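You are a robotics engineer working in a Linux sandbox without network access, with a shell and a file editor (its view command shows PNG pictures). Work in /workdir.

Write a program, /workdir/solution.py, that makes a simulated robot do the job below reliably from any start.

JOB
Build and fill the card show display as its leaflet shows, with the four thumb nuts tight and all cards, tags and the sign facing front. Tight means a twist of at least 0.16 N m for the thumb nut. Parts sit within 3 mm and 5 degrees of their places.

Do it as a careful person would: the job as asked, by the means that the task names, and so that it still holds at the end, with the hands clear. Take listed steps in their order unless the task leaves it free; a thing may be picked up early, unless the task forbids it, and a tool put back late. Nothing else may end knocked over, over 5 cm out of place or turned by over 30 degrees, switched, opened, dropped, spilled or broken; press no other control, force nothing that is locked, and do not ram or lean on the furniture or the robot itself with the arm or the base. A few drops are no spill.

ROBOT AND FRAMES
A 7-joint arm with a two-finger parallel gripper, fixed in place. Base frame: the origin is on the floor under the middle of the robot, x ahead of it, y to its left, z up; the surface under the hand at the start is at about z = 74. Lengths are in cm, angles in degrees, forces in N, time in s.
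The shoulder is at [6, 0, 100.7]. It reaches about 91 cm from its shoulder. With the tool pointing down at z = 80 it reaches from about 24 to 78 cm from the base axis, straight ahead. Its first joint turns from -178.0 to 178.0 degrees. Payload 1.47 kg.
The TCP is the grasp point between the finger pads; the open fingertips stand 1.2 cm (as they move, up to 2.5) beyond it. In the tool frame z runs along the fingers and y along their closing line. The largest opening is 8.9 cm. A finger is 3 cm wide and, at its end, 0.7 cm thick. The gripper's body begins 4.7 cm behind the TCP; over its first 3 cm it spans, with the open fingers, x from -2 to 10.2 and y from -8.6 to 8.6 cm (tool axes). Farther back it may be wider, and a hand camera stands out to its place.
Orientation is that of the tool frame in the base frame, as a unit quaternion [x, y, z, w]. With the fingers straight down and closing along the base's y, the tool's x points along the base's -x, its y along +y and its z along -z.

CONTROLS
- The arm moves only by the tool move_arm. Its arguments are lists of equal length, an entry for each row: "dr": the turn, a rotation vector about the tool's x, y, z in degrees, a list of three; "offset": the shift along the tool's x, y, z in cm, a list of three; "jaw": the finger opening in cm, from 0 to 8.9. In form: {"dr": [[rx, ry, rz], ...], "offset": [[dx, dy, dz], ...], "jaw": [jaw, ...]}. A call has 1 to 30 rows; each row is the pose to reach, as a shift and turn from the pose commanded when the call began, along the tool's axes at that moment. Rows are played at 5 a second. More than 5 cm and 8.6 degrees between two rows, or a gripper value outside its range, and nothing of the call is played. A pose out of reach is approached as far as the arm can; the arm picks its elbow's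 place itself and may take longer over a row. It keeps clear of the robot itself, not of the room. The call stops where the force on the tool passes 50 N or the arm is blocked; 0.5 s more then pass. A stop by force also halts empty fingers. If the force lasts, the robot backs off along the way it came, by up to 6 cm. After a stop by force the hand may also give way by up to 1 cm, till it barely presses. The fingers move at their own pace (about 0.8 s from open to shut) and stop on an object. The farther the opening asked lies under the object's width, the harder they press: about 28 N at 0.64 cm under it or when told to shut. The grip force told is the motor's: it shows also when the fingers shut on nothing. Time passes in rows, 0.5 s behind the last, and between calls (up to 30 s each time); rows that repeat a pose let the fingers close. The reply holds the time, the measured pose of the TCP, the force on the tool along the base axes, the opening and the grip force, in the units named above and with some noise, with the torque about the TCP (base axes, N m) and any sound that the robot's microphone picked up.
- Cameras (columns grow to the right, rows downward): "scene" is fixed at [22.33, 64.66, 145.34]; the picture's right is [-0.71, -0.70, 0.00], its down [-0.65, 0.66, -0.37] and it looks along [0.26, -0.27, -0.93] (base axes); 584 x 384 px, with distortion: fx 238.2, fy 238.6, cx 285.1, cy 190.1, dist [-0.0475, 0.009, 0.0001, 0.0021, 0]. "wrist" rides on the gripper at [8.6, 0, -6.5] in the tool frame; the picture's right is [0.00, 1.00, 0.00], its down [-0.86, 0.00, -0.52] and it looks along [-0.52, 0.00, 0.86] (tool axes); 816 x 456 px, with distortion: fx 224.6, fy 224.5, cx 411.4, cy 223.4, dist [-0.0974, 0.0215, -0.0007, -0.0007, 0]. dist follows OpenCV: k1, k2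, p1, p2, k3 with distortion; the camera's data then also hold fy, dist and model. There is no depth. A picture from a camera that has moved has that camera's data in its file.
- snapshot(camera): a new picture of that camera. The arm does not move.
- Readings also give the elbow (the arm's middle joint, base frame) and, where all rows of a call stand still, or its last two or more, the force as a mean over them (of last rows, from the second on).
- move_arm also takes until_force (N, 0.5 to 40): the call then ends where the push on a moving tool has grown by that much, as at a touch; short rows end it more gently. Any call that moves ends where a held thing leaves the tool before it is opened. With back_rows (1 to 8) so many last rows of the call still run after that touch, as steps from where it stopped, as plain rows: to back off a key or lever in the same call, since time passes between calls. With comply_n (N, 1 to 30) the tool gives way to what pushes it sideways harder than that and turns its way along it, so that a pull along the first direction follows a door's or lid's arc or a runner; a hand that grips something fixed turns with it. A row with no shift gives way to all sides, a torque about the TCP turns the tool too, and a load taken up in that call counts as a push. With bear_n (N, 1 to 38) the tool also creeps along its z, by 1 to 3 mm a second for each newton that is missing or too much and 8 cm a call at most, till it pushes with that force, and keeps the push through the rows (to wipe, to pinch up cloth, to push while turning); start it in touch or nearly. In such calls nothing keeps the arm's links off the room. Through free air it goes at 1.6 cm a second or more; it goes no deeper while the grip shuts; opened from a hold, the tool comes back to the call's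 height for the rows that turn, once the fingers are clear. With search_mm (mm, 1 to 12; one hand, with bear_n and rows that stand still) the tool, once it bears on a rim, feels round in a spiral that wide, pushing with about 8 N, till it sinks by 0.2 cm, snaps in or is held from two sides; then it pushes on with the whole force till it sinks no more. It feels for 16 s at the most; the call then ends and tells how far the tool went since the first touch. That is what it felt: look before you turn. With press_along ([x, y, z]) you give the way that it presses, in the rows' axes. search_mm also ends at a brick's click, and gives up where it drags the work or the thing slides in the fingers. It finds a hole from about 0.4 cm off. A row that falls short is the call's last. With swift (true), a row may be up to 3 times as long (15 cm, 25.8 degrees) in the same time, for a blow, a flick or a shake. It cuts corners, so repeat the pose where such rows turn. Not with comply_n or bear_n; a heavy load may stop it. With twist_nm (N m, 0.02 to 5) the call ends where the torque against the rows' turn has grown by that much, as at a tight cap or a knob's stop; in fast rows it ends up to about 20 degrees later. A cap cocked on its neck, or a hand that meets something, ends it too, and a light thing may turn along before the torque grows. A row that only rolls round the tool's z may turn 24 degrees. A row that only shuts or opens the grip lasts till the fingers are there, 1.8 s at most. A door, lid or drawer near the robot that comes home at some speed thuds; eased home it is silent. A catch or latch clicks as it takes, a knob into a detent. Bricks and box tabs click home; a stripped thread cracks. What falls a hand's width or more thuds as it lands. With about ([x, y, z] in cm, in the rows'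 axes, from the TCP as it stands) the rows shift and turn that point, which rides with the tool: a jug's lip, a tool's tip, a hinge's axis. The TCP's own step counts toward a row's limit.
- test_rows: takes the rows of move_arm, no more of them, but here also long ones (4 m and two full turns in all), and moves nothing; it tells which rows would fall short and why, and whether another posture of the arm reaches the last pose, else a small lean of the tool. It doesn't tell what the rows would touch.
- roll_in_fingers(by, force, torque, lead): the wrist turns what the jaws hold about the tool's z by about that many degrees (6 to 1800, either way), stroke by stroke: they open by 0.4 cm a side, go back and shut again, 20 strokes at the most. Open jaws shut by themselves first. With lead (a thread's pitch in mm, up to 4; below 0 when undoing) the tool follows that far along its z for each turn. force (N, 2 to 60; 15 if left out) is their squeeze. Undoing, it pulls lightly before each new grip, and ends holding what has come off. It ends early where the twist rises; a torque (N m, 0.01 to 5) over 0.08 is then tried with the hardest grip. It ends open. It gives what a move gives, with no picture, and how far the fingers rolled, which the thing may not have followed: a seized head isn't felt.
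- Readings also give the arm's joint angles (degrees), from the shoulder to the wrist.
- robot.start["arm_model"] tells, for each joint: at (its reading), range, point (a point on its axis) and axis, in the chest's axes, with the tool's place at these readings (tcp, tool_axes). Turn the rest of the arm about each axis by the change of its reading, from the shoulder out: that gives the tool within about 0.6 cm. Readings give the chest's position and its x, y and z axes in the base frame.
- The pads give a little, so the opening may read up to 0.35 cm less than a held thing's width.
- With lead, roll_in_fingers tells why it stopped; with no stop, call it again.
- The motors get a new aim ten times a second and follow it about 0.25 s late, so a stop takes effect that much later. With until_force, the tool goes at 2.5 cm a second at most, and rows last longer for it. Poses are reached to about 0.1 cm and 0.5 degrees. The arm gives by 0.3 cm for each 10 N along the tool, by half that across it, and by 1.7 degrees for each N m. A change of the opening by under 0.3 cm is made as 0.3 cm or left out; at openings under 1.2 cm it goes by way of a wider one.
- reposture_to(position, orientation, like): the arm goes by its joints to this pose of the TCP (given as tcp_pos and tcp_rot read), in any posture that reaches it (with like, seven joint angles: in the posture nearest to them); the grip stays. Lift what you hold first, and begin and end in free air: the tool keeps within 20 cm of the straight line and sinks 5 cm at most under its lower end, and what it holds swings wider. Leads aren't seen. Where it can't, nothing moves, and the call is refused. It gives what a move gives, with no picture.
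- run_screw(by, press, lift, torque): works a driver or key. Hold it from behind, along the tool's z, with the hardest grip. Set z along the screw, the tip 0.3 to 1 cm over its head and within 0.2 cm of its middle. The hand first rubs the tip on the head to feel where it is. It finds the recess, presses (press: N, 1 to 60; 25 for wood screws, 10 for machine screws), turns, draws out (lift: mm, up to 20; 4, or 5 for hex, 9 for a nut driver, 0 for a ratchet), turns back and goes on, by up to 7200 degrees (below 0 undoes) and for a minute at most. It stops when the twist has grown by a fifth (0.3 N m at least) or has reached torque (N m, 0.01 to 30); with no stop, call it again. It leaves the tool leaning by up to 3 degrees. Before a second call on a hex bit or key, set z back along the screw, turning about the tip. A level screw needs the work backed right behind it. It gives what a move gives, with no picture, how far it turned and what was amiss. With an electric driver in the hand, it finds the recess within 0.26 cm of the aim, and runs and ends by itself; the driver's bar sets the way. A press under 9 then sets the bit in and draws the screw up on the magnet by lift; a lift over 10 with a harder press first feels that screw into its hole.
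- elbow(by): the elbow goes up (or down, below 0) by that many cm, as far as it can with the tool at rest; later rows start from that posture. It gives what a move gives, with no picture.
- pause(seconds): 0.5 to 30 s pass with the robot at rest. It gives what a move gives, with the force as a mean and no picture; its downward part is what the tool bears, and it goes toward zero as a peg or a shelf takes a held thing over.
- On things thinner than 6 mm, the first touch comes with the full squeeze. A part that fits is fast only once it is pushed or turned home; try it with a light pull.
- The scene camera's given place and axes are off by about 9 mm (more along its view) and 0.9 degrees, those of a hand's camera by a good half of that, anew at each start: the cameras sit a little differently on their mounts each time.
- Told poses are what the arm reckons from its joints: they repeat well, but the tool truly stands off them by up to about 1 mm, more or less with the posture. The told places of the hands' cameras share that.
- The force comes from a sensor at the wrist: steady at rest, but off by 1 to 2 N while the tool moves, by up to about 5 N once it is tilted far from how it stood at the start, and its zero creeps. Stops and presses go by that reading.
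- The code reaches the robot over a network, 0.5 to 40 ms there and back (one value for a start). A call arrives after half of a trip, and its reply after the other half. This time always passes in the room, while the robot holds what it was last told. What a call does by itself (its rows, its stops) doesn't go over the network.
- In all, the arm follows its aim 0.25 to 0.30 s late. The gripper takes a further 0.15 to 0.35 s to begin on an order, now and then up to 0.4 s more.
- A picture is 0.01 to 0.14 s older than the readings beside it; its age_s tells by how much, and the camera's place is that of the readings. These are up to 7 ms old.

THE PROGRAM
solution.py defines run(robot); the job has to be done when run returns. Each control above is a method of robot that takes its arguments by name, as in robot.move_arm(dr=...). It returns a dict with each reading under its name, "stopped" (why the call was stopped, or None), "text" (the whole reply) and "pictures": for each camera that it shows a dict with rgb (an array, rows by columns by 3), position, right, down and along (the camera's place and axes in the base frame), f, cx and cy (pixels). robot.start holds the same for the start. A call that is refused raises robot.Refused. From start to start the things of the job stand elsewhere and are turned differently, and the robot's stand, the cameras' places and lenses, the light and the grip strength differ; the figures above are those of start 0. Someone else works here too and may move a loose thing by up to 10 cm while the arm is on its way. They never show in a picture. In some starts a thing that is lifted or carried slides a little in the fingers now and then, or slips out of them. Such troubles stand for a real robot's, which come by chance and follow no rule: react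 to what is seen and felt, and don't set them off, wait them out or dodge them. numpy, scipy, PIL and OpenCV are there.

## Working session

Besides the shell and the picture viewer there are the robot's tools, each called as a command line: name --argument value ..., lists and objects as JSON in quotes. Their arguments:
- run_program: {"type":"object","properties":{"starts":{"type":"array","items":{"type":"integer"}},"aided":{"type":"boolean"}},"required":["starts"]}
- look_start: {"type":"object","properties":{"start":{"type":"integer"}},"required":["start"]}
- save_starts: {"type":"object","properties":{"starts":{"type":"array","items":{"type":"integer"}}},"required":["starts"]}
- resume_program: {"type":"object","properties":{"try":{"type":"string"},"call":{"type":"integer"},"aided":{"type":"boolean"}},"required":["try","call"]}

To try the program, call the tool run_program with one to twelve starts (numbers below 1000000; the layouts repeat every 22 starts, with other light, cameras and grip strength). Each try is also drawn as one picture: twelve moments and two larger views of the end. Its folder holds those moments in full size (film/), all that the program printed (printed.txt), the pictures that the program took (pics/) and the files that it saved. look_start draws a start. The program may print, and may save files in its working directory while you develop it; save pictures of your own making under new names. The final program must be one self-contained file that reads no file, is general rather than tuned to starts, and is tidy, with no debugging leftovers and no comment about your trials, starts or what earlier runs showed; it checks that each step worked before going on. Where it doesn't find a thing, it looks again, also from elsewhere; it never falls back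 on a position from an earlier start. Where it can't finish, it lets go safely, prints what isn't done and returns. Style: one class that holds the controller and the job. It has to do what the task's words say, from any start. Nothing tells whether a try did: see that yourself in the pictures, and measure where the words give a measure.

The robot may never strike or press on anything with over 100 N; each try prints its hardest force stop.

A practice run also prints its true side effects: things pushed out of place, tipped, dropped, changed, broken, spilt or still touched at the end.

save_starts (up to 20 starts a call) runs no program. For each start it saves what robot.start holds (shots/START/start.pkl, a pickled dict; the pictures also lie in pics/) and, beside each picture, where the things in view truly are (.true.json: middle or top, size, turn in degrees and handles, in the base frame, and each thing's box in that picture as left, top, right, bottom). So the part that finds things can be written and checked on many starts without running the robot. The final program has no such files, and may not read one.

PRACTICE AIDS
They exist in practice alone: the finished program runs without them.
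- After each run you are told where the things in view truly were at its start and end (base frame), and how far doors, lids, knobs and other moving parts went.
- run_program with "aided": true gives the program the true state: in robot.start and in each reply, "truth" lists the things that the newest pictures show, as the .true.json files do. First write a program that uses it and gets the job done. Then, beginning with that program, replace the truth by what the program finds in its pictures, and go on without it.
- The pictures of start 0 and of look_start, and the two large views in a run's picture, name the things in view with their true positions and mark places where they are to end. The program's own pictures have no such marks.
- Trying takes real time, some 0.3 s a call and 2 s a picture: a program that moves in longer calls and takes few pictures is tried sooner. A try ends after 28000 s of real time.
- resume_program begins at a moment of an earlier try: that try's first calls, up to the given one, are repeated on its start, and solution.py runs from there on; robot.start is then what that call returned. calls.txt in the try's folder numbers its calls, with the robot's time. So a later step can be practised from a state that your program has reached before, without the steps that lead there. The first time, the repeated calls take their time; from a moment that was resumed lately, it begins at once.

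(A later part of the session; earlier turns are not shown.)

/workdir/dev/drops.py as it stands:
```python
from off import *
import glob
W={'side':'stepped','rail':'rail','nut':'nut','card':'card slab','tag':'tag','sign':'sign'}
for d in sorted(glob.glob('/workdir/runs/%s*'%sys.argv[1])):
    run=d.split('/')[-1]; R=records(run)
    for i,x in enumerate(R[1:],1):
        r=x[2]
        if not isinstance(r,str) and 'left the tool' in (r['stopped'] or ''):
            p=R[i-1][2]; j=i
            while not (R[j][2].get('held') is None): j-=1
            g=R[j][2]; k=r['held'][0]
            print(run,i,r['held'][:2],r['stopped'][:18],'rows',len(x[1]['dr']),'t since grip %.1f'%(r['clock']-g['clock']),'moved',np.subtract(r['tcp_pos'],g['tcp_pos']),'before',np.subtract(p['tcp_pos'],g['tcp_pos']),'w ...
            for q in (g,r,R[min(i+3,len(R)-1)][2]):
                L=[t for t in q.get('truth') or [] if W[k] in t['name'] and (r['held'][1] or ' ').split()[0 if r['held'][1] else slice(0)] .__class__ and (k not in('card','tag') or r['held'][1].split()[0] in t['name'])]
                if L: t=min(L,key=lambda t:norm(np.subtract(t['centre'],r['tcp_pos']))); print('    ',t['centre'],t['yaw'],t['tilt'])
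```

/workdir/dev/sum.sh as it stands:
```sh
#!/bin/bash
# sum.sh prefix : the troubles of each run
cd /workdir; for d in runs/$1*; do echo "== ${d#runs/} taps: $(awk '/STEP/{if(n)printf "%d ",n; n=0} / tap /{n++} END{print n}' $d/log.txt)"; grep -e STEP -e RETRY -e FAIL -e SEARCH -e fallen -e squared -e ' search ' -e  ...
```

run_program --starts '[100,102,103,107,108,109,110,111,112,113]' --aided true

```text
start 100: the program ran to its end; ended at 965 s after 379 calls; force stops 0; side effects: show side1 is still touched; picture: runs/016_start100/film.png
truly, at the start (base frame, cm): display plinth middle [35.0, 47.2, 75.1], turned -164.0 degrees; slotted rail middle [56.3, 20.0, 76.0], turned 47.0 degrees; slotted rail middle [63.1, 14.4, 75.9], turned 37.0 degrees; stepped side middle [47.1, 19.0, 80.3], turned -43.0 degrees; stepped side middle [56.6, 29.3, 80.3], turned -43.0 degrees; red card slab middle [6.1, 73.4, 81.7], turned -45.0 degrees; blue card slab middle [-3.7, 63.7, 81.7], turned -45.0 degrees; yellow card slab middle [12.7, 79.8, 81.7], turned -45.0 degrees; green card slab middle [2.8, 70.1, 81.7], turned -45.0 degrees; purple card slab middle [9.4, 76.6, 81.7], turned -45.0 degrees; orange card slab middle [-0.5, 66.9, 81.7], turned -45.0 degrees; white price tag middle [8.9, 59.3, 77.0], turned -45.0 degrees; pink price tag middle [13.2, 63.5, 77.0], turned -45.0 degrees; teal price tag middle [4.7, 55.1, 77.0], turned -45.0 degrees; display sign middle [18.8, 69.3, 76.4], turned -45.0 degrees; thumb nut middle [40.3, 21.2, 75.6], turned 137.0 degrees
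truly, at the end (base frame, cm): display plinth middle [35.0, 47.2, 75.1], turned -164.0 degrees; slotted rail middle [35.4, 46.0, 79.5], turned 17.0 degrees; slotted rail middle [37.0, 40.3, 83.5], turned 17.0 degrees; stepped side middle [23.8, 39.6, 80.2], turned -164.0 degrees; stepped side middle [48.5, 46.8, 80.2], turned -164.0 degrees; red card slab middle [6.1, 73.4, 81.7], turned -45.0 degrees; blue card slab middle [-3.7, 63.7, 81.7], turned -45.0 degrees; yellow card slab middle [12.7, 79.8, 81.7], turned -45.0 degrees; green card slab middle [2.8, 70.1, 81.7], turned -45.0 degrees; purple card slab middle [9.4, 76.6, 81.7], turned -45.0 degrees; orange card slab middle [-0.5, 66.9, 81.7], turned -45.0 degrees; white price tag middle [8.9, 59.3, 77.0], turned -45.0 degrees; pink price tag middle [13.2, 63.5, 77.0], turned -45.0 degrees; teal price tag middle [4.7, 55.1, 77.0], turned -45.0 degrees; display sign middle [18.8, 69.3, 76.4], turned -45.0 degrees; thumb nut middle [40.3, 21.2, 75.6], turned 137.0 degrees
in pick
    raise RuntimeError("the fingers met something")
RuntimeError: the fingers met something

start 102: the program ran to its end; ended at 688 s after 274 calls; force stops 0; side effects: none; picture: runs/016_start102/film.png
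truly, at the start (base frame, cm): display plinth middle [40.2, 38.6, 75.1], turned -158.0 degrees; slotted rail middle [65.1, 13.7, 76.0], turned 49.0 degrees; slotted rail middle [69.3, 10.0, 76.0], turned 49.0 degrees; stepped side middle [55.9, 12.4, 80.3], turned -41.0 degrees; stepped side middle [65.0, 23.0, 80.3], turned -41.0 degrees; red card slab middle [14.2, 67.5, 81.7], turned -45.0 degrees; blue card slab middle [4.5, 57.8, 81.7], turned -45.0 degrees; yellow card slab middle [20.7, 74.0, 81.7], turned -45.0 degrees; green card slab middle [11.0, 64.3, 81.7], turned -45.0 degrees; purple card slab middle [17.5, 70.8, 81.7], turned -45.0 degrees; orange card slab middle [7.7, 61.0, 81.7], turned -45.0 degrees; white price tag middle [17.2, 53.5, 77.0], turned -45.0 degrees; pink price tag middle [21.4, 57.8, 77.0], turned -45.0 degrees; teal price tag middle [12.9, 49.3, 77.0], turned -45.0 degrees; display sign middle [26.9, 63.6, 76.4], turned -45.0 degrees; thumb nut middle [50.1, 14.7, 75.6], turned -117.0 degrees
truly, at the end (base frame, cm): display plinth middle [40.1, 38.6, 75.1], turned -158.0 degrees; slotted rail middle [40.6, 37.4, 79.5], turned 23.0 degrees; slotted rail middle [69.3, 10.0, 76.0], turned 49.0 degrees; stepped side middle [29.9, 29.8, 80.2], turned -157.0 degrees; stepped side middle [53.6, 39.6, 80.2], turned -158.0 degrees; red card slab middle [14.2, 67.5, 81.7], turned -45.0 degrees; blue card slab middle [4.5, 57.8, 81.7], turned -45.0 degrees; yellow card slab middle [20.7, 74.0, 81.7], turned -45.0 degrees; green card slab middle [11.0, 64.3, 81.7], turned -45.0 degrees; purple card slab middle [17.5, 70.8, 81.7], turned -45.0 degrees; orange card slab middle [7.7, 61.0, 81.7], turned -45.0 degrees; white price tag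 middle [17.2, 53.5, 77.0], turned -45.0 degrees; pink price tag middle [21.4, 57.8, 77.0], turned -45.0 degrees; teal price tag middle [12.9, 49.3, 77.0], turned -45.0 degrees; display sign middle [26.9, 63.6, 76.4], turned -45.0 degrees; thumb nut middle [52.3, 12.5, 76.1], turned -153.0 degrees
_lost
    raise RuntimeError("it fell and can't be found")
RuntimeError: it fell and can't be found

start 103: the program ran to its end; ended at 1885 s after 734 calls; force stops 0; side effects: none; picture: runs/016_start103/film.png
truly, at the start (base frame, cm): display plinth middle [39.1, 40.7, 75.1], turned 131.0 degrees; slotted rail middle [67.2, 11.3, 76.0], turned 42.0 degrees; slotted rail middle [68.1, 4.0, 76.0], turned -133.0 degrees; stepped side middle [57.9, 11.3, 80.3], turned -48.0 degrees; stepped side middle [68.4, 20.6, 80.3], turned -48.0 degrees; red card slab middle [14.2, 67.5, 81.7], turned -45.0 degrees; blue card slab middle [4.5, 57.8, 81.7], turned -45.0 degrees; yellow card slab middle [20.7, 74.0, 81.7], turned -45.0 degrees; green card slab middle [11.0, 64.3, 81.7], turned -45.0 degrees; purple card slab middle [17.5, 70.8, 81.7], turned -45.0 degrees; orange card slab middle [7.7, 61.0, 81.7], turned -45.0 degrees; white price tag middle [17.2, 53.5, 77.0], turned -45.0 degrees; pink price tag middle [21.4, 57.8, 77.0], turned -45.0 degrees; teal price tag middle [12.9, 49.3, 77.0], turned -45.0 degrees; display sign middle [26.9, 63.6, 76.4], turned -45.0 degrees; thumb nut middle [51.3, 14.1, 75.6], turned 132.0 degrees
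truly, at the end (base frame, cm): display plinth middle [39.2, 39.5, 75.1], turned 131.0 degrees; slotted rail middle [38.2, 38.7, 79.5], turned 131.0 degrees; slotted rail middle [33.7, 34.8, 83.5], turned -49.0 degrees; stepped side middle [44.4, 27.1, 80.2], turned 131.0 degrees; stepped side middle [27.6, 46.4, 80.2], turned 131.0 degrees; red card slab middle [46.8, 37.6, 81.4], turned 131.0 degrees; blue card slab middle [38.3, 47.4, 81.4], turned 131.0 degrees; yellow card slab middle [42.5, 33.8, 85.8], turned 131.0 degrees; green card slab middle [33.9, 43.6, 85.8], turned 131.0 degrees; purple card slab middle [38.0, 29.8, 89.8], turned 131.0 degrees; orange card slab middle [29.4, 39.8, 89.8], turned 131.0 degrees; white price tag middle [42.6, 42.5, 77.3], turned 131.0 degrees; pink price tag middle [38.1, 38.6, 81.7], turned 131.0 degrees; teal price tag middle [33.6, 34.7, 85.7], turned 131.0 degrees; display sign middle [45.3, 44.9, 76.7], turned 131.0 degrees; thumb nut middle [46.7, 29.0, 81.3], turned -143.0 degrees

start 107: the program ran to its end; ended at 467 s after 188 calls; force stops 0; side effects: show nut01 is still touched; picture: runs/016_start107/film.png
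truly, at the start (base frame, cm): display plinth middle [44.3, -4.0, 75.1], turned -173.0 degrees; slotted rail middle [45.1, -35.4, 76.0], turned 1.0 degrees; slotted rail middle [44.6, -50.6, 75.1], turned 163.0 degrees; stepped side middle [38.0, -29.4, 80.3], turned -89.0 degrees; stepped side middle [52.0, -29.1, 80.3], turned -89.0 degrees; red card slab middle [47.4, 35.9, 81.7], turned -91.0 degrees; blue card slab middle [33.6, 36.2, 81.7], turned -91.0 degrees; yellow card slab middle [56.6, 35.8, 81.7], turned -91.0 degrees; green card slab middle [42.8, 36.0, 81.7], turned -91.0 degrees; purple card slab middle [52.0, 35.9, 81.7], turned -91.0 degrees; orange card slab middle [38.2, 36.1, 81.7], turned -91.0 degrees; white price tag middle [39.3, 24.1, 77.0], turned -91.0 degrees; pink price tag middle [45.3, 24.0, 77.0], turned -91.0 degrees; teal price tag middle [33.3, 24.2, 77.0], turned -91.0 degrees; display sign middle [53.3, 24.0, 76.4], turned -91.0 degrees; thumb nut middle [34.9, -22.9, 75.6], turned 91.0 degrees
truly, at the end (base frame, cm): display plinth middle [44.3, -4.0, 75.1], turned -173.0 degrees; slotted rail middle [45.1, -35.4, 76.0], turned 1.0 degrees; slotted rail middle [44.5, -5.4, 79.5], turned -173.0 degrees; stepped side middle [32.2, -9.9, 80.2], turned -173.0 degrees; stepped side middle [57.5, -6.6, 80.2], turned -172.0 degrees; red card slab middle [47.4, 35.9, 81.7], turned -91.0 degrees; blue card slab middle [33.6, 36.2, 81.7], turned -91.0 degrees; yellow card slab middle [56.6, 35.8, 81.7], turned -91.0 degrees; green card slab middle [42.8, 36.0, 81.7], turned -91.0 degrees; purple card slab middle [52.0, 35.9, 81.7], turned -91.0 degrees; orange card slab middle [38.2, 36.1, 81.7], turned -91.0 degrees; white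 price tag middle [39.3, 24.1, 77.0], turned -91.0 degrees; pink price tag middle [45.3, 24.0, 77.0], turned -91.0 degrees; teal price tag middle [33.3, 24.2, 77.0], turned -91.0 degrees; display sign middle [53.3, 24.0, 76.4], turned -91.0 degrees; thumb nut middle [34.9, -22.9, 75.6], turned 91.0 degrees
2, in route
    raise RuntimeError("a place is out of reach")
RuntimeError: a place is out of reach

start 108: the program ran to its end; ended at 1684 s after 636 calls; force stops 0; side effects: none; picture: runs/016_start108/film.png
truly, at the start (base frame, cm): display plinth middle [39.6, 38.8, 75.1], turned 51.0 degrees; slotted rail middle [65.1, 15.1, 76.0], turned -142.0 degrees; slotted rail middle [68.4, 10.1, 76.0], turned 45.0 degrees; stepped side middle [55.2, 13.4, 80.3], turned -45.0 degrees; stepped side middle [65.1, 23.3, 80.3], turned -45.0 degrees; red card slab middle [16.8, 65.1, 81.7], turned -46.0 degrees; blue card slab middle [6.9, 55.5, 81.7], turned -46.0 degrees; yellow card slab middle [23.4, 71.5, 81.7], turned -46.0 degrees; green card slab middle [13.5, 61.9, 81.7], turned -46.0 degrees; purple card slab middle [20.1, 68.3, 81.7], turned -46.0 degrees; orange card slab middle [10.2, 58.7, 81.7], turned -46.0 degrees; white price tag middle [19.6, 51.0, 77.0], turned -46.0 degrees; pink price tag middle [23.9, 55.2, 77.0], turned -46.0 degrees; teal price tag middle [15.3, 46.9, 77.0], turned -46.0 degrees; display sign middle [29.5, 61.0, 76.4], turned -46.0 degrees; thumb nut middle [46.7, 16.8, 75.6], turned 166.0 degrees
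truly, at the end (base frame, cm): display plinth middle [39.6, 38.8, 75.1], turned 52.0 degrees; slotted rail middle [38.6, 39.5, 79.5], turned -129.0 degrees; slotted rail middle [33.9, 43.4, 83.5], turned 52.0 degrees; stepped side middle [44.3, 51.5, 80.2], turned 51.0 degrees; stepped side middle [28.3, 31.4, 80.2], turned 51.0 degrees; red card slab middle [39.0, 30.9, 81.4], turned 52.0 degrees; blue card slab middle [47.2, 41.1, 81.4], turned 52.0 degrees; yellow card slab middle [34.2, 34.7, 85.8], turned 51.0 degrees; green card slab middle [42.7, 44.6, 85.8], turned 51.0 degrees; purple card slab middle [29.9, 38.3, 89.8], turned 52.0 degrees; orange card slab middle [38.0, 48.4, 89.8], turned 52.0 degrees; white price tag middle [43.1, 36.0, 77.3], turned 52.0 degrees; pink price tag middle [38.5, 39.7, 81.7], turned 51.0 degrees; teal price tag middle [33.8, 43.5, 85.7], turned 52.0 degrees; display sign middle [46.0, 33.8, 76.7], turned 52.0 degrees; thumb nut middle [41.9, 53.4, 85.3], turned -65.0 degrees

start 109: the program ran to its end; ended at 1584 s after 565 calls; force stops 0; side effects: none; picture: runs/016_start109/film.png
truly, at the start (base frame, cm): display plinth middle [33.6, 36.9, 75.1], turned -119.0 degrees; slotted rail middle [61.6, 10.4, 76.0], turned 51.0 degrees; slotted rail middle [66.0, 6.9, 76.0], turned 51.0 degrees; stepped side middle [52.5, 8.8, 80.3], turned -39.0 degrees; stepped side middle [61.3, 19.7, 80.3], turned -39.0 degrees; red card slab middle [9.8, 61.1, 81.7], turned -44.0 degrees; blue card slab middle [0.1, 51.2, 81.7], turned -44.0 degrees; yellow card slab middle [16.2, 67.7, 81.7], turned -44.0 degrees; green card slab middle [6.5, 57.8, 81.7], turned -44.0 degrees; purple card slab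 middle [13.0, 64.4, 81.7], turned -44.0 degrees; orange card slab middle [3.3, 54.5, 81.7], turned -44.0 degrees; white price tag middle [12.9, 47.1, 77.0], turned -44.0 degrees; pink price tag middle [17.1, 51.4, 77.0], turned -44.0 degrees; teal price tag middle [8.7, 42.8, 77.0], turned -44.0 degrees; display sign middle [22.5, 57.3, 76.4], turned -44.0 degrees; thumb nut middle [45.5, 10.6, 75.6], turned 141.0 degrees
truly, at the end (base frame, cm): display plinth middle [33.6, 36.8, 75.1], turned -119.0 degrees; slotted rail middle [34.7, 36.3, 79.5], turned 61.0 degrees; slotted rail middle [40.0, 33.4, 83.5], turned 61.0 degrees; stepped side middle [43.5, 46.0, 80.2], turned -119.0 degrees; red card slab middle [32.9, 44.7, 81.4], turned -119.0 degrees; blue card slab middle [26.6, 33.4, 81.4], turned -119.0 degrees; yellow card slab middle [38.2, 41.8, 85.8], turned -119.0 degrees; green card slab middle [31.3, 30.6, 85.8], turned -119.0 degrees; purple card slab middle [43.2, 39.1, 89.8], turned -119.0 degrees; orange card slab middle [36.8, 27.7, 89.8], turned -119.0 degrees; white price tag middle [29.7, 39.1, 77.3], turned -119.0 degrees; pink price tag middle [34.9, 36.2, 81.7], turned -119.0 degrees; teal price tag middle [40.1, 33.4, 85.7], turned -119.0 degrees; display sign middle [26.4, 40.8, 76.7], turned -119.0 degrees; thumb nut middle [33.8, 22.1, 85.3], turned -115.0 degrees; thumb nut middle [28.5, 25.1, 81.3], turned -114.0 degrees

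start 110: the program ran to its end; ended at 1109 s after 308 calls; force stops 0; side effects: none; picture: runs/016_start110/film.png
truly, at the start (base frame, cm): display plinth middle [40.2, 39.7, 75.1], turned -72.0 degrees; slotted rail middle [68.0, 17.6, 76.0], turned 45.0 degrees; slotted rail middle [71.0, 7.6, 75.8], turned 27.0 degrees; stepped side middle [58.7, 17.0, 80.3], turned -45.0 degrees; stepped side middle [68.6, 26.9, 80.3], turned -45.0 degrees; red card slab middle [17.7, 71.1, 81.7], turned -45.0 degrees; blue card slab middle [8.0, 61.3, 81.7], turned -45.0 degrees; yellow card slab middle [24.3, 77.6, 81.7], turned -45.0 degrees; green card slab middle [14.5, 67.8, 81.7], turned -45.0 degrees; purple card slab middle [21.0, 74.3, 81.7], turned -45.0 degrees; orange card slab middle [11.2, 64.6, 81.7], turned -45.0 degrees; white price tag middle [20.7, 57.1, 77.0], turned -45.0 degrees; pink price tag middle [25.0, 61.3, 77.0], turned -45.0 degrees; teal price tag middle [16.5, 52.8, 77.0], turned -45.0 degrees; display sign middle [30.5, 67.1, 76.4], turned -45.0 degrees; thumb nut middle [52.0, 19.4, 75.6], turned 135.0 degrees
truly, at the end (base frame, cm): display plinth middle [40.2, 39.8, 75.1], turned -72.0 degrees; slotted rail middle [47.0, 42.0, 83.5], turned 108.0 degrees; slotted rail middle [41.3, 40.2, 79.5], turned 108.0 degrees; stepped side middle [40.2, 53.2, 80.2], turned -72.0 degrees; red card slab middle [17.7, 71.1, 81.7], turned -45.0 degrees; blue card slab middle [8.0, 61.3, 81.7], turned -45.0 degrees; yellow card slab middle [24.3, 77.6, 81.7], turned -45.0 degrees; green card slab middle [14.5, 67.8, 81.7], turned -45.0 degrees; purple card slab middle [21.0, 74.3, 81.7], turned -45.0 degrees;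 orange card slab middle [11.2, 64.6, 81.7], turned -45.0 degrees; white price tag middle [20.7, 57.1, 77.0], turned -45.0 degrees; pink price tag middle [25.0, 61.3, 77.0], turned -45.0 degrees; teal price tag middle [16.5, 52.7, 77.0], turned -45.0 degrees; display sign middle [30.5, 67.1, 76.4], turned -45.0 degrees; thumb nut middle [43.0, 54.1, 85.3], turned -118.0 degrees; thumb nut middle [37.3, 52.3, 81.3], turned -111.0 degrees
raise RuntimeError("it can't be grasped where it is")
RuntimeError: it can't be grasped where it is

start 111: the program ran to its end; ended at 2247 s after 1033 calls; force stops 0; side effects: none; picture: runs/016_start111/film.png
truly, at the start (base frame, cm): display plinth middle [34.4, 45.8, 75.1], turned -46.0 degrees; slotted rail middle [55.9, 18.8, 76.0], turned 43.0 degrees; slotted rail middle [59.7, 14.7, 76.0], turned 43.0 degrees; stepped side middle [46.6, 18.4, 80.3], turned -47.0 degrees; stepped side middle [56.8, 28.0, 80.3], turned -47.0 degrees; red card slab middle [8.8, 72.5, 81.7], turned -47.0 degrees; blue card slab middle [-1.3, 63.0, 81.7], turned -47.0 degrees; yellow card slab middle [15.4, 78.8, 81.7], turned -47.0 degrees; green card slab middle [5.4, 69.3, 81.7], turned -47.0 degrees; purple card slab middle [12.1, 75.7, 81.7], turned -47.0 degrees; orange card slab middle [2.1, 66.2, 81.7], turned -47.0 degrees; white price tag middle [11.3, 58.4, 77.0], turned -47.0 degrees; pink price tag middle [15.7, 62.5, 77.0], turned -47.0 degrees; teal price tag middle [7.0, 54.3, 77.0], turned -47.0 degrees; display sign middle [21.4, 68.2, 76.4], turned -47.0 degrees; thumb nut middle [39.9, 21.1, 75.6], turned 133.0 degrees
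truly, at the end (base frame, cm): display plinth middle [34.4, 45.7, 75.1], turned -46.0 degrees; slotted rail middle [35.2, 46.6, 79.5], turned 134.0 degrees; slotted rail middle [39.7, 50.7, 83.5], turned 134.0 degrees; stepped side middle [46.4, 39.5, 80.2], turned -46.0 degrees; stepped side middle [28.5, 57.8, 80.2], turned -46.0 degrees; red card slab middle [8.8, 72.5, 81.7], turned -46.0 degrees; blue card slab middle [-1.2, 63.0, 81.7], turned -46.0 degrees; yellow card slab middle [15.4, 78.9, 81.7], turned -46.0 degrees; green card slab middle [5.5, 69.4, 81.7], turned -46.0 degrees; purple card slab middle [12.1, 75.7, 81.7], turned -46.0 degrees; orange card slab middle [2.1, 66.2, 81.7], turned -46.0 degrees; white price tag middle [31.2, 42.6, 77.3], turned -45.0 degrees; pink price tag middle [35.3, 46.7, 81.7], turned -46.0 degrees; teal price tag middle [39.7, 50.7, 85.7], turned -45.0 degrees; display sign middle [27.7, 39.4, 76.3], turned -44.0 degrees; thumb nut middle [48.5, 41.5, 85.3], turned -125.0 degrees
raise RuntimeError("it can't be grasped where it is")
RuntimeError: it can't be grasped where it is

start 112: the program ran to its end; ended at 1780 s after 675 calls; force stops 0; side effects: show purple is still touched; picture: runs/016_start112/film.png
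truly, at the start (base frame, cm): display plinth middle [45.8, 35.6, 75.1], turned -149.0 degrees; slotted rail middle [69.5, 10.6, 76.0], turned 56.0 degrees; slotted rail middle [74.2, 7.5, 76.0], turned 56.0 degrees; stepped side middle [60.5, 8.3, 80.3], turned -34.0 degrees; stepped side middle [68.4, 19.9, 80.3], turned -34.0 degrees; red card slab middle [21.2, 60.1, 81.7], turned -54.0 degrees; blue card slab middle [10.1, 51.9, 81.7], turned -54.0 degrees; yellow card slab middle [28.7, 65.6, 81.7], turned -54.0 degrees; green card slab middle [17.5, 57.4, 81.7], turned -54.0 degrees; purple card slab middle [25.0, 62.8, 81.7], turned -54.0 degrees; orange card slab middle [13.8, 54.6, 81.7], turned -54.0 degrees; white price tag middle [22.1, 45.8, 77.0], turned -54.0 degrees; pink price tag middle [26.9, 49.4, 77.0], turned -54.0 degrees; teal price tag middle [17.3, 42.3, 77.0], turned -54.0 degrees; display sign middle [33.2, 54.3, 76.4], turned -54.0 degrees; thumb nut middle [53.5, 9.5, 75.6], turned 146.0 degrees
truly, at the end (base frame, cm): display plinth middle [45.8, 35.6, 75.1], turned -149.0 degrees; slotted rail middle [46.5, 34.6, 79.5], turned 31.0 degrees; slotted rail middle [49.4, 29.5, 83.5], turned 31.0 degrees; stepped side middle [37.0, 25.4, 80.2], turned -149.0 degrees; stepped side middle [58.9, 38.7, 80.2], turned -149.0 degrees; red card slab middle [49.0, 42.9, 81.4], turned -149.0 degrees; blue card slab middle [37.9, 36.1, 81.4], turned -148.0 degrees; yellow card slab middle [52.1, 38.0, 85.8], turned -148.0 degrees; green card slab middle [41.0, 31.2, 85.8], turned -148.0 degrees; purple card slab middle [54.8, 33.3, 89.8], turned -149.0 degrees; orange card slab middle [43.8, 26.1, 89.8], turned -148.0 degrees; pink price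 tag middle [46.6, 34.4, 81.7], turned -149.0 degrees; teal price tag middle [49.5, 29.4, 85.7], turned -149.0 degrees; display sign middle [41.5, 42.6, 76.7], turned -148.0 degrees; thumb nut middle [57.4, 41.3, 81.3], turned -104.0 degrees; thumb nut middle [38.6, 22.8, 85.3], turned 128.0 degrees
in pick
    raise RuntimeError("the fingers met something")
RuntimeError: the fingers met something

start 113: the program ran to its end; ended at 1693 s after 641 calls; force stops 0; side effects: none; picture: runs/016_start113/film.png
truly, at the start (base frame, cm): display plinth middle [45.5, 36.4, 75.1], turned -50.0 degrees; slotted rail middle [68.3, 11.9, 76.0], turned -131.0 degrees; slotted rail middle [71.0, 5.6, 76.0], turned 43.0 degrees; stepped side middle [57.9, 9.4, 80.3], turned -47.0 degrees; stepped side middle [68.2, 18.9, 80.3], turned -47.0 degrees; red card slab middle [17.8, 62.6, 81.7], turned -47.0 degrees; blue card slab middle [7.7, 53.1, 81.7], turned -47.0 degrees; yellow card slab middle [24.5, 68.9, 81.7], turned -47.0 degrees; green card slab middle [14.4, 59.4, 81.7], turned -47.0 degrees; purple card slab middle [21.2, 65.7, 81.7], turned -47.0 degrees; orange card slab middle [11.1, 56.2, 81.7], turned -47.0 degrees; white price tag middle [20.3, 48.5, 77.0], turned -47.0 degrees; pink price tag middle [24.7, 52.6, 77.0], turned -47.0 degrees; teal price tag middle [16.0, 44.4, 77.0], turned -47.0 degrees; display sign middle [30.4, 58.2, 76.4], turned -47.0 degrees; thumb nut middle [51.3, 12.1, 75.6], turned 133.0 degrees
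truly, at the end (base frame, cm): display plinth middle [45.5, 36.4, 75.1], turned -50.0 degrees; slotted rail middle [51.0, 41.0, 83.5], turned -50.0 degrees; slotted rail middle [46.5, 37.2, 79.5], turned 130.0 degrees; stepped side middle [57.0, 29.3, 80.2], turned -50.0 degrees; stepped side middle [40.5, 49.0, 80.2], turned -51.0 degrees; red card slab middle [37.9, 38.6, 81.4], turned -50.0 degrees; blue card slab middle [46.2, 28.6, 81.4], turned -50.0 degrees; yellow card slab middle [42.1, 42.1, 85.8], turned -50.0 degrees; green card slab middle [50.6, 32.3, 85.8], turned -49.0 degrees; purple card slab middle [46.9, 46.1, 89.8], turned -50.0 degrees; orange card slab middle [55.2, 36.0, 89.8], turned -50.0 degrees; white price tag middle [42.1, 33.5, 77.3], turned -50.0 degrees; pink price tag middle [46.6, 37.3, 81.7], turned -50.0 degrees; teal price tag middle [51.2, 41.1, 85.7], turned -50.0 degrees; display sign middle [39.2, 31.2, 76.7], turned -50.0 degrees; thumb nut middle [38.2, 47.1, 81.3], turned -115.0 degrees
```

```bash
cd /workdir && dev/sum.sh 016 9 | cut -c1-150; cd dev; python3 drops.py 016
```

```text
== 016_start100 taps: 1 2 11 8 1 11 0
upper left nut: [939] RETRY the fingers met something []
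upper left nut: [948] RETRY the fingers met something []
upper left nut: [957] RETRY the fingers met something []
upper left nut: [966] RETRY the fingers met something []
upper left nut: [966] FAIL 
 for st in STEPS: b.do(st); b.save(st[0].replace(' ','_')): raise RuntimeError("the fingers met something")
 for st in STEPS: b.do(st); b.save(st[0].replace(' ','_')): RuntimeError: the fingers met something
== 016_start102 taps: 1 1 9 1 0
lower rail: [198] RETRY it slipped out of the fingers []
lower left nut: [407] RETRY it slipped out of the fingers []
lower right nut: [630] RETRY it slipped out of the fingers [('thumb nut', [52.3, 12.5, 76.1], -153.0, 148)]
lower right nut: [647] RETRY it fell and can't be found [('thumb nut', [52.3, 12.5, 76.1], -153.0, 148)]
lower right nut: [668] RETRY it fell and can't be found [('thumb nut', [52.3, 12.5, 76.1], -153.0, 148)]
lower right nut: [688] RETRY it fell and can't be found [('thumb nut', [52.3, 12.5, 76.1], -153.0, 148)]
lower right nut: [688] FAIL 
 for st in STEPS: b.do(st); b.save(st[0].replace(' ','_')): raise RuntimeError("it fell and can't be found")
 for st in STEPS: b.do(st); b.save(st[0].replace(' ','_')): RuntimeError: it fell and can't be found
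== 016_start103 taps: 1 1 1 1 5 1 11 1 4 1 3 1 1 1 1 2 1 1
upper left nut: [781] search [-.07 .04 .75 -.15 -.45 .26]
upper left nut: [781] RETRY it doesn't go onto its stud []
teal tag: [1215] RETRY it isn't seen in its place []
purple card: [1886] END [('pink p', 6), ('teal p', 6)]
== 016_start107 taps: 1 5 1 1 0
lower right nut: [454] RETRY a place is out of reach []
lower right nut: [458] RETRY a place is out of reach []
lower right nut: [463] RETRY a place is out of reach []
lower right nut: [467] RETRY a place is out of reach []
lower right nut: [467] FAIL 
 for st in STEPS: b.do(st); b.save(st[0].replace(' ','_')): raise RuntimeError("a place is out of reach")
 for st in STEPS: b.do(st); b.save(st[0].replace(' ','_')): RuntimeError: a place is out of reach
== 016_start108 taps: 1 1 3 2 1 8 1 2 1 1 1 1 1 1 1 2 1 1
purple card: [1684] END [('yellow', 4), ('pink p', 6), ('teal p', 6), ('displa', 6)]
== 016_start109 taps: 3 1 1 1 1 1 3 1 1 1 1 1 1 1 1 1 1 1
purple card: [1584] END [('yellow', 4), ('green ', 2), ('pink p', 6), ('teal p', 6)]
== 016_start110 taps: 1 1 3 1 1 3 1 1 0
teal tag: [1088] RETRY it slipped out of the fingers []
teal tag: [1103] fallen .717 .611 [.2 -.03 -.41 -.84 -.49 .32] T:-.1 -.1 .5 tilt 2 !!
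teal tag: [1103] RETRY it can't be grasped where it is []
teal tag: [1106] RETRY it can't be grasped where it is []
teal tag: [1109] RETRY it can't be grasped where it is []
teal tag: [1109] FAIL 
 for st in STEPS: b.do(st); b.save(st[0].replace(' ','_')): raise RuntimeError("it can't be grasped where it is")
 for st in STEPS: b.do(st); b.save(st[0].replace(' ','_')): RuntimeError: it can't be grasped where it is
== 016_start111 taps: 37 8 3 6 4 1 9 3 7 5 5 43 0
left side: [192] squared .061 T:0.1 -.1 -.0 tilt 1
left side: [390] squared .078 T:0.1 -.1 -.0 tilt 0
right side: [464] squared -.081 T:-.0 -.1 .0 tilt 0
upper rail: [1039] RETRY it slipped out of the fingers []
upper left nut: [1220] search [.17 .19 .59 -.24 -.04 -.52]
sign: [1918] squared -.036 T:-.1 .1 .0 tilt 0
sign: [2093] RETRY it slipped out of the fingers []
sign: [2108] fallen .856 .891 [.08 .39 .94 1.04 -.27 1.] T:0.0 .0 -.1 tilt 1
sign: [2206] RETRY it slipped out of the fingers [('display sign', [27.7, 39.4, 76.5], -44.0, 84)]
== 016_start112 taps: 3 2 3 1 1 1 4 1 1 1 1 10 1 1 1 1 1 0
lower rail: [204] SEARCH rail
sign: [1396] squared .024 T:0.0 -.0 -.1 tilt 0
green card: [1569] squared .049 T:-.0 -.0 .0 tilt 0
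purple card: [1738] RETRY it slipped out of the fingers []
purple card: [1755] fallen .67 .664 [-.03 .06 -.01 4.3 .02 -.39] T:0.1 .0 .0 tilt 4 !!
purple card: [1765] RETRY the fingers met something []
purple card: [1773] RETRY the fingers met something []
purple card: [1780] RETRY the fingers met something []
purple card: [1780] FAIL 
== 016_start113 taps: 3 1 1 1 1 1 2 1 5 1 1 5 1 1 1 1 1 1
upper rail: [615] SEARCH rail
purple card: [1693] END [('yellow', 2), ('pink p', 6), ('teal p', 6)]
016_start102 102 ('rail', None) stopped in row 5:  rows 21 t since grip 3.7 moved [-0.05  0.05 12.14] before [0.   0.05 1.33] w 0.0 []
     [65.0, 13.7, 76.0] 49.0 0
     [65.1, 13.7, 76.0] 49.0 0
     [65.1, 13.7, 76.0] 49.0 0
016_start102 192 ('nut', None) stopped in row 6:  rows 24 t since grip 3.8 moved [-0.07  0.03 13.34] before [-0.03 -0.04  1.33] w 0.0 []
     [50.1, 14.7, 75.6] -117.0 0
     [50.1, 14.7, 75.6] -117.0 0
     [50.1, 14.7, 75.6] -117.0 0
016_start102 242 ('nut', None) stopped in row 6:  rows 28 t since grip 4.0 moved [ 0.   -0.01 14.61] before [ 0.01 -0.02  1.25] w 0.0 []
     [50.1, 14.7, 75.6] -117.0 0
     [52.3, 12.5, 76.1] -153.0 148
     [52.3, 12.5, 76.1] -153.0 148
016_start110 294 ('tag', 'teal tag') stopped in row 5:  rows 21 t since grip 4.2 moved [-0.06  0.   12.63] before [ 0.   -0.02  2.  ] w 0.0 []
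     [16.5, 52.8, 77.0] -44.0 0
     [16.5, 52.7, 77.0] -45.0 2
     [16.5, 52.7, 77.0] -45.0 2
016_start111 456 ('rail', None) stopped in row 10: rows 25 t since grip 4.8 moved [-0.48  2.49 18.77] before [-0.01  0.04  1.27] w 0.0 ['heard: thud']
     [59.7, 14.6, 76.0] 44.0 0
     [59.8, 14.6, 76.0] 44.0 0
     [59.8, 14.6, 76.0] 44.0 0Traceback (most recent call last):
  File "/workdir/dev/drops.py", line 12, in <module>
    print(run,i,r['held'][:2],r['stopped'][:18],'rows',len(x[1]['dr']),'t since grip %.1f'%(r['clock']-g['clock']),'moved',np.subtract(r['tcp_pos'],g['tcp_pos']),'before',np.subtract(p['tcp_pos'],g['tcp_pos']),'w',r['gripper_width'],[l for l in r['text'].split('\n') if 'sound' in l or 'hear' in l])
                                                                                                                                                                                       ~^^^^^^^^^^^
KeyError: 'tcp_pos'
```

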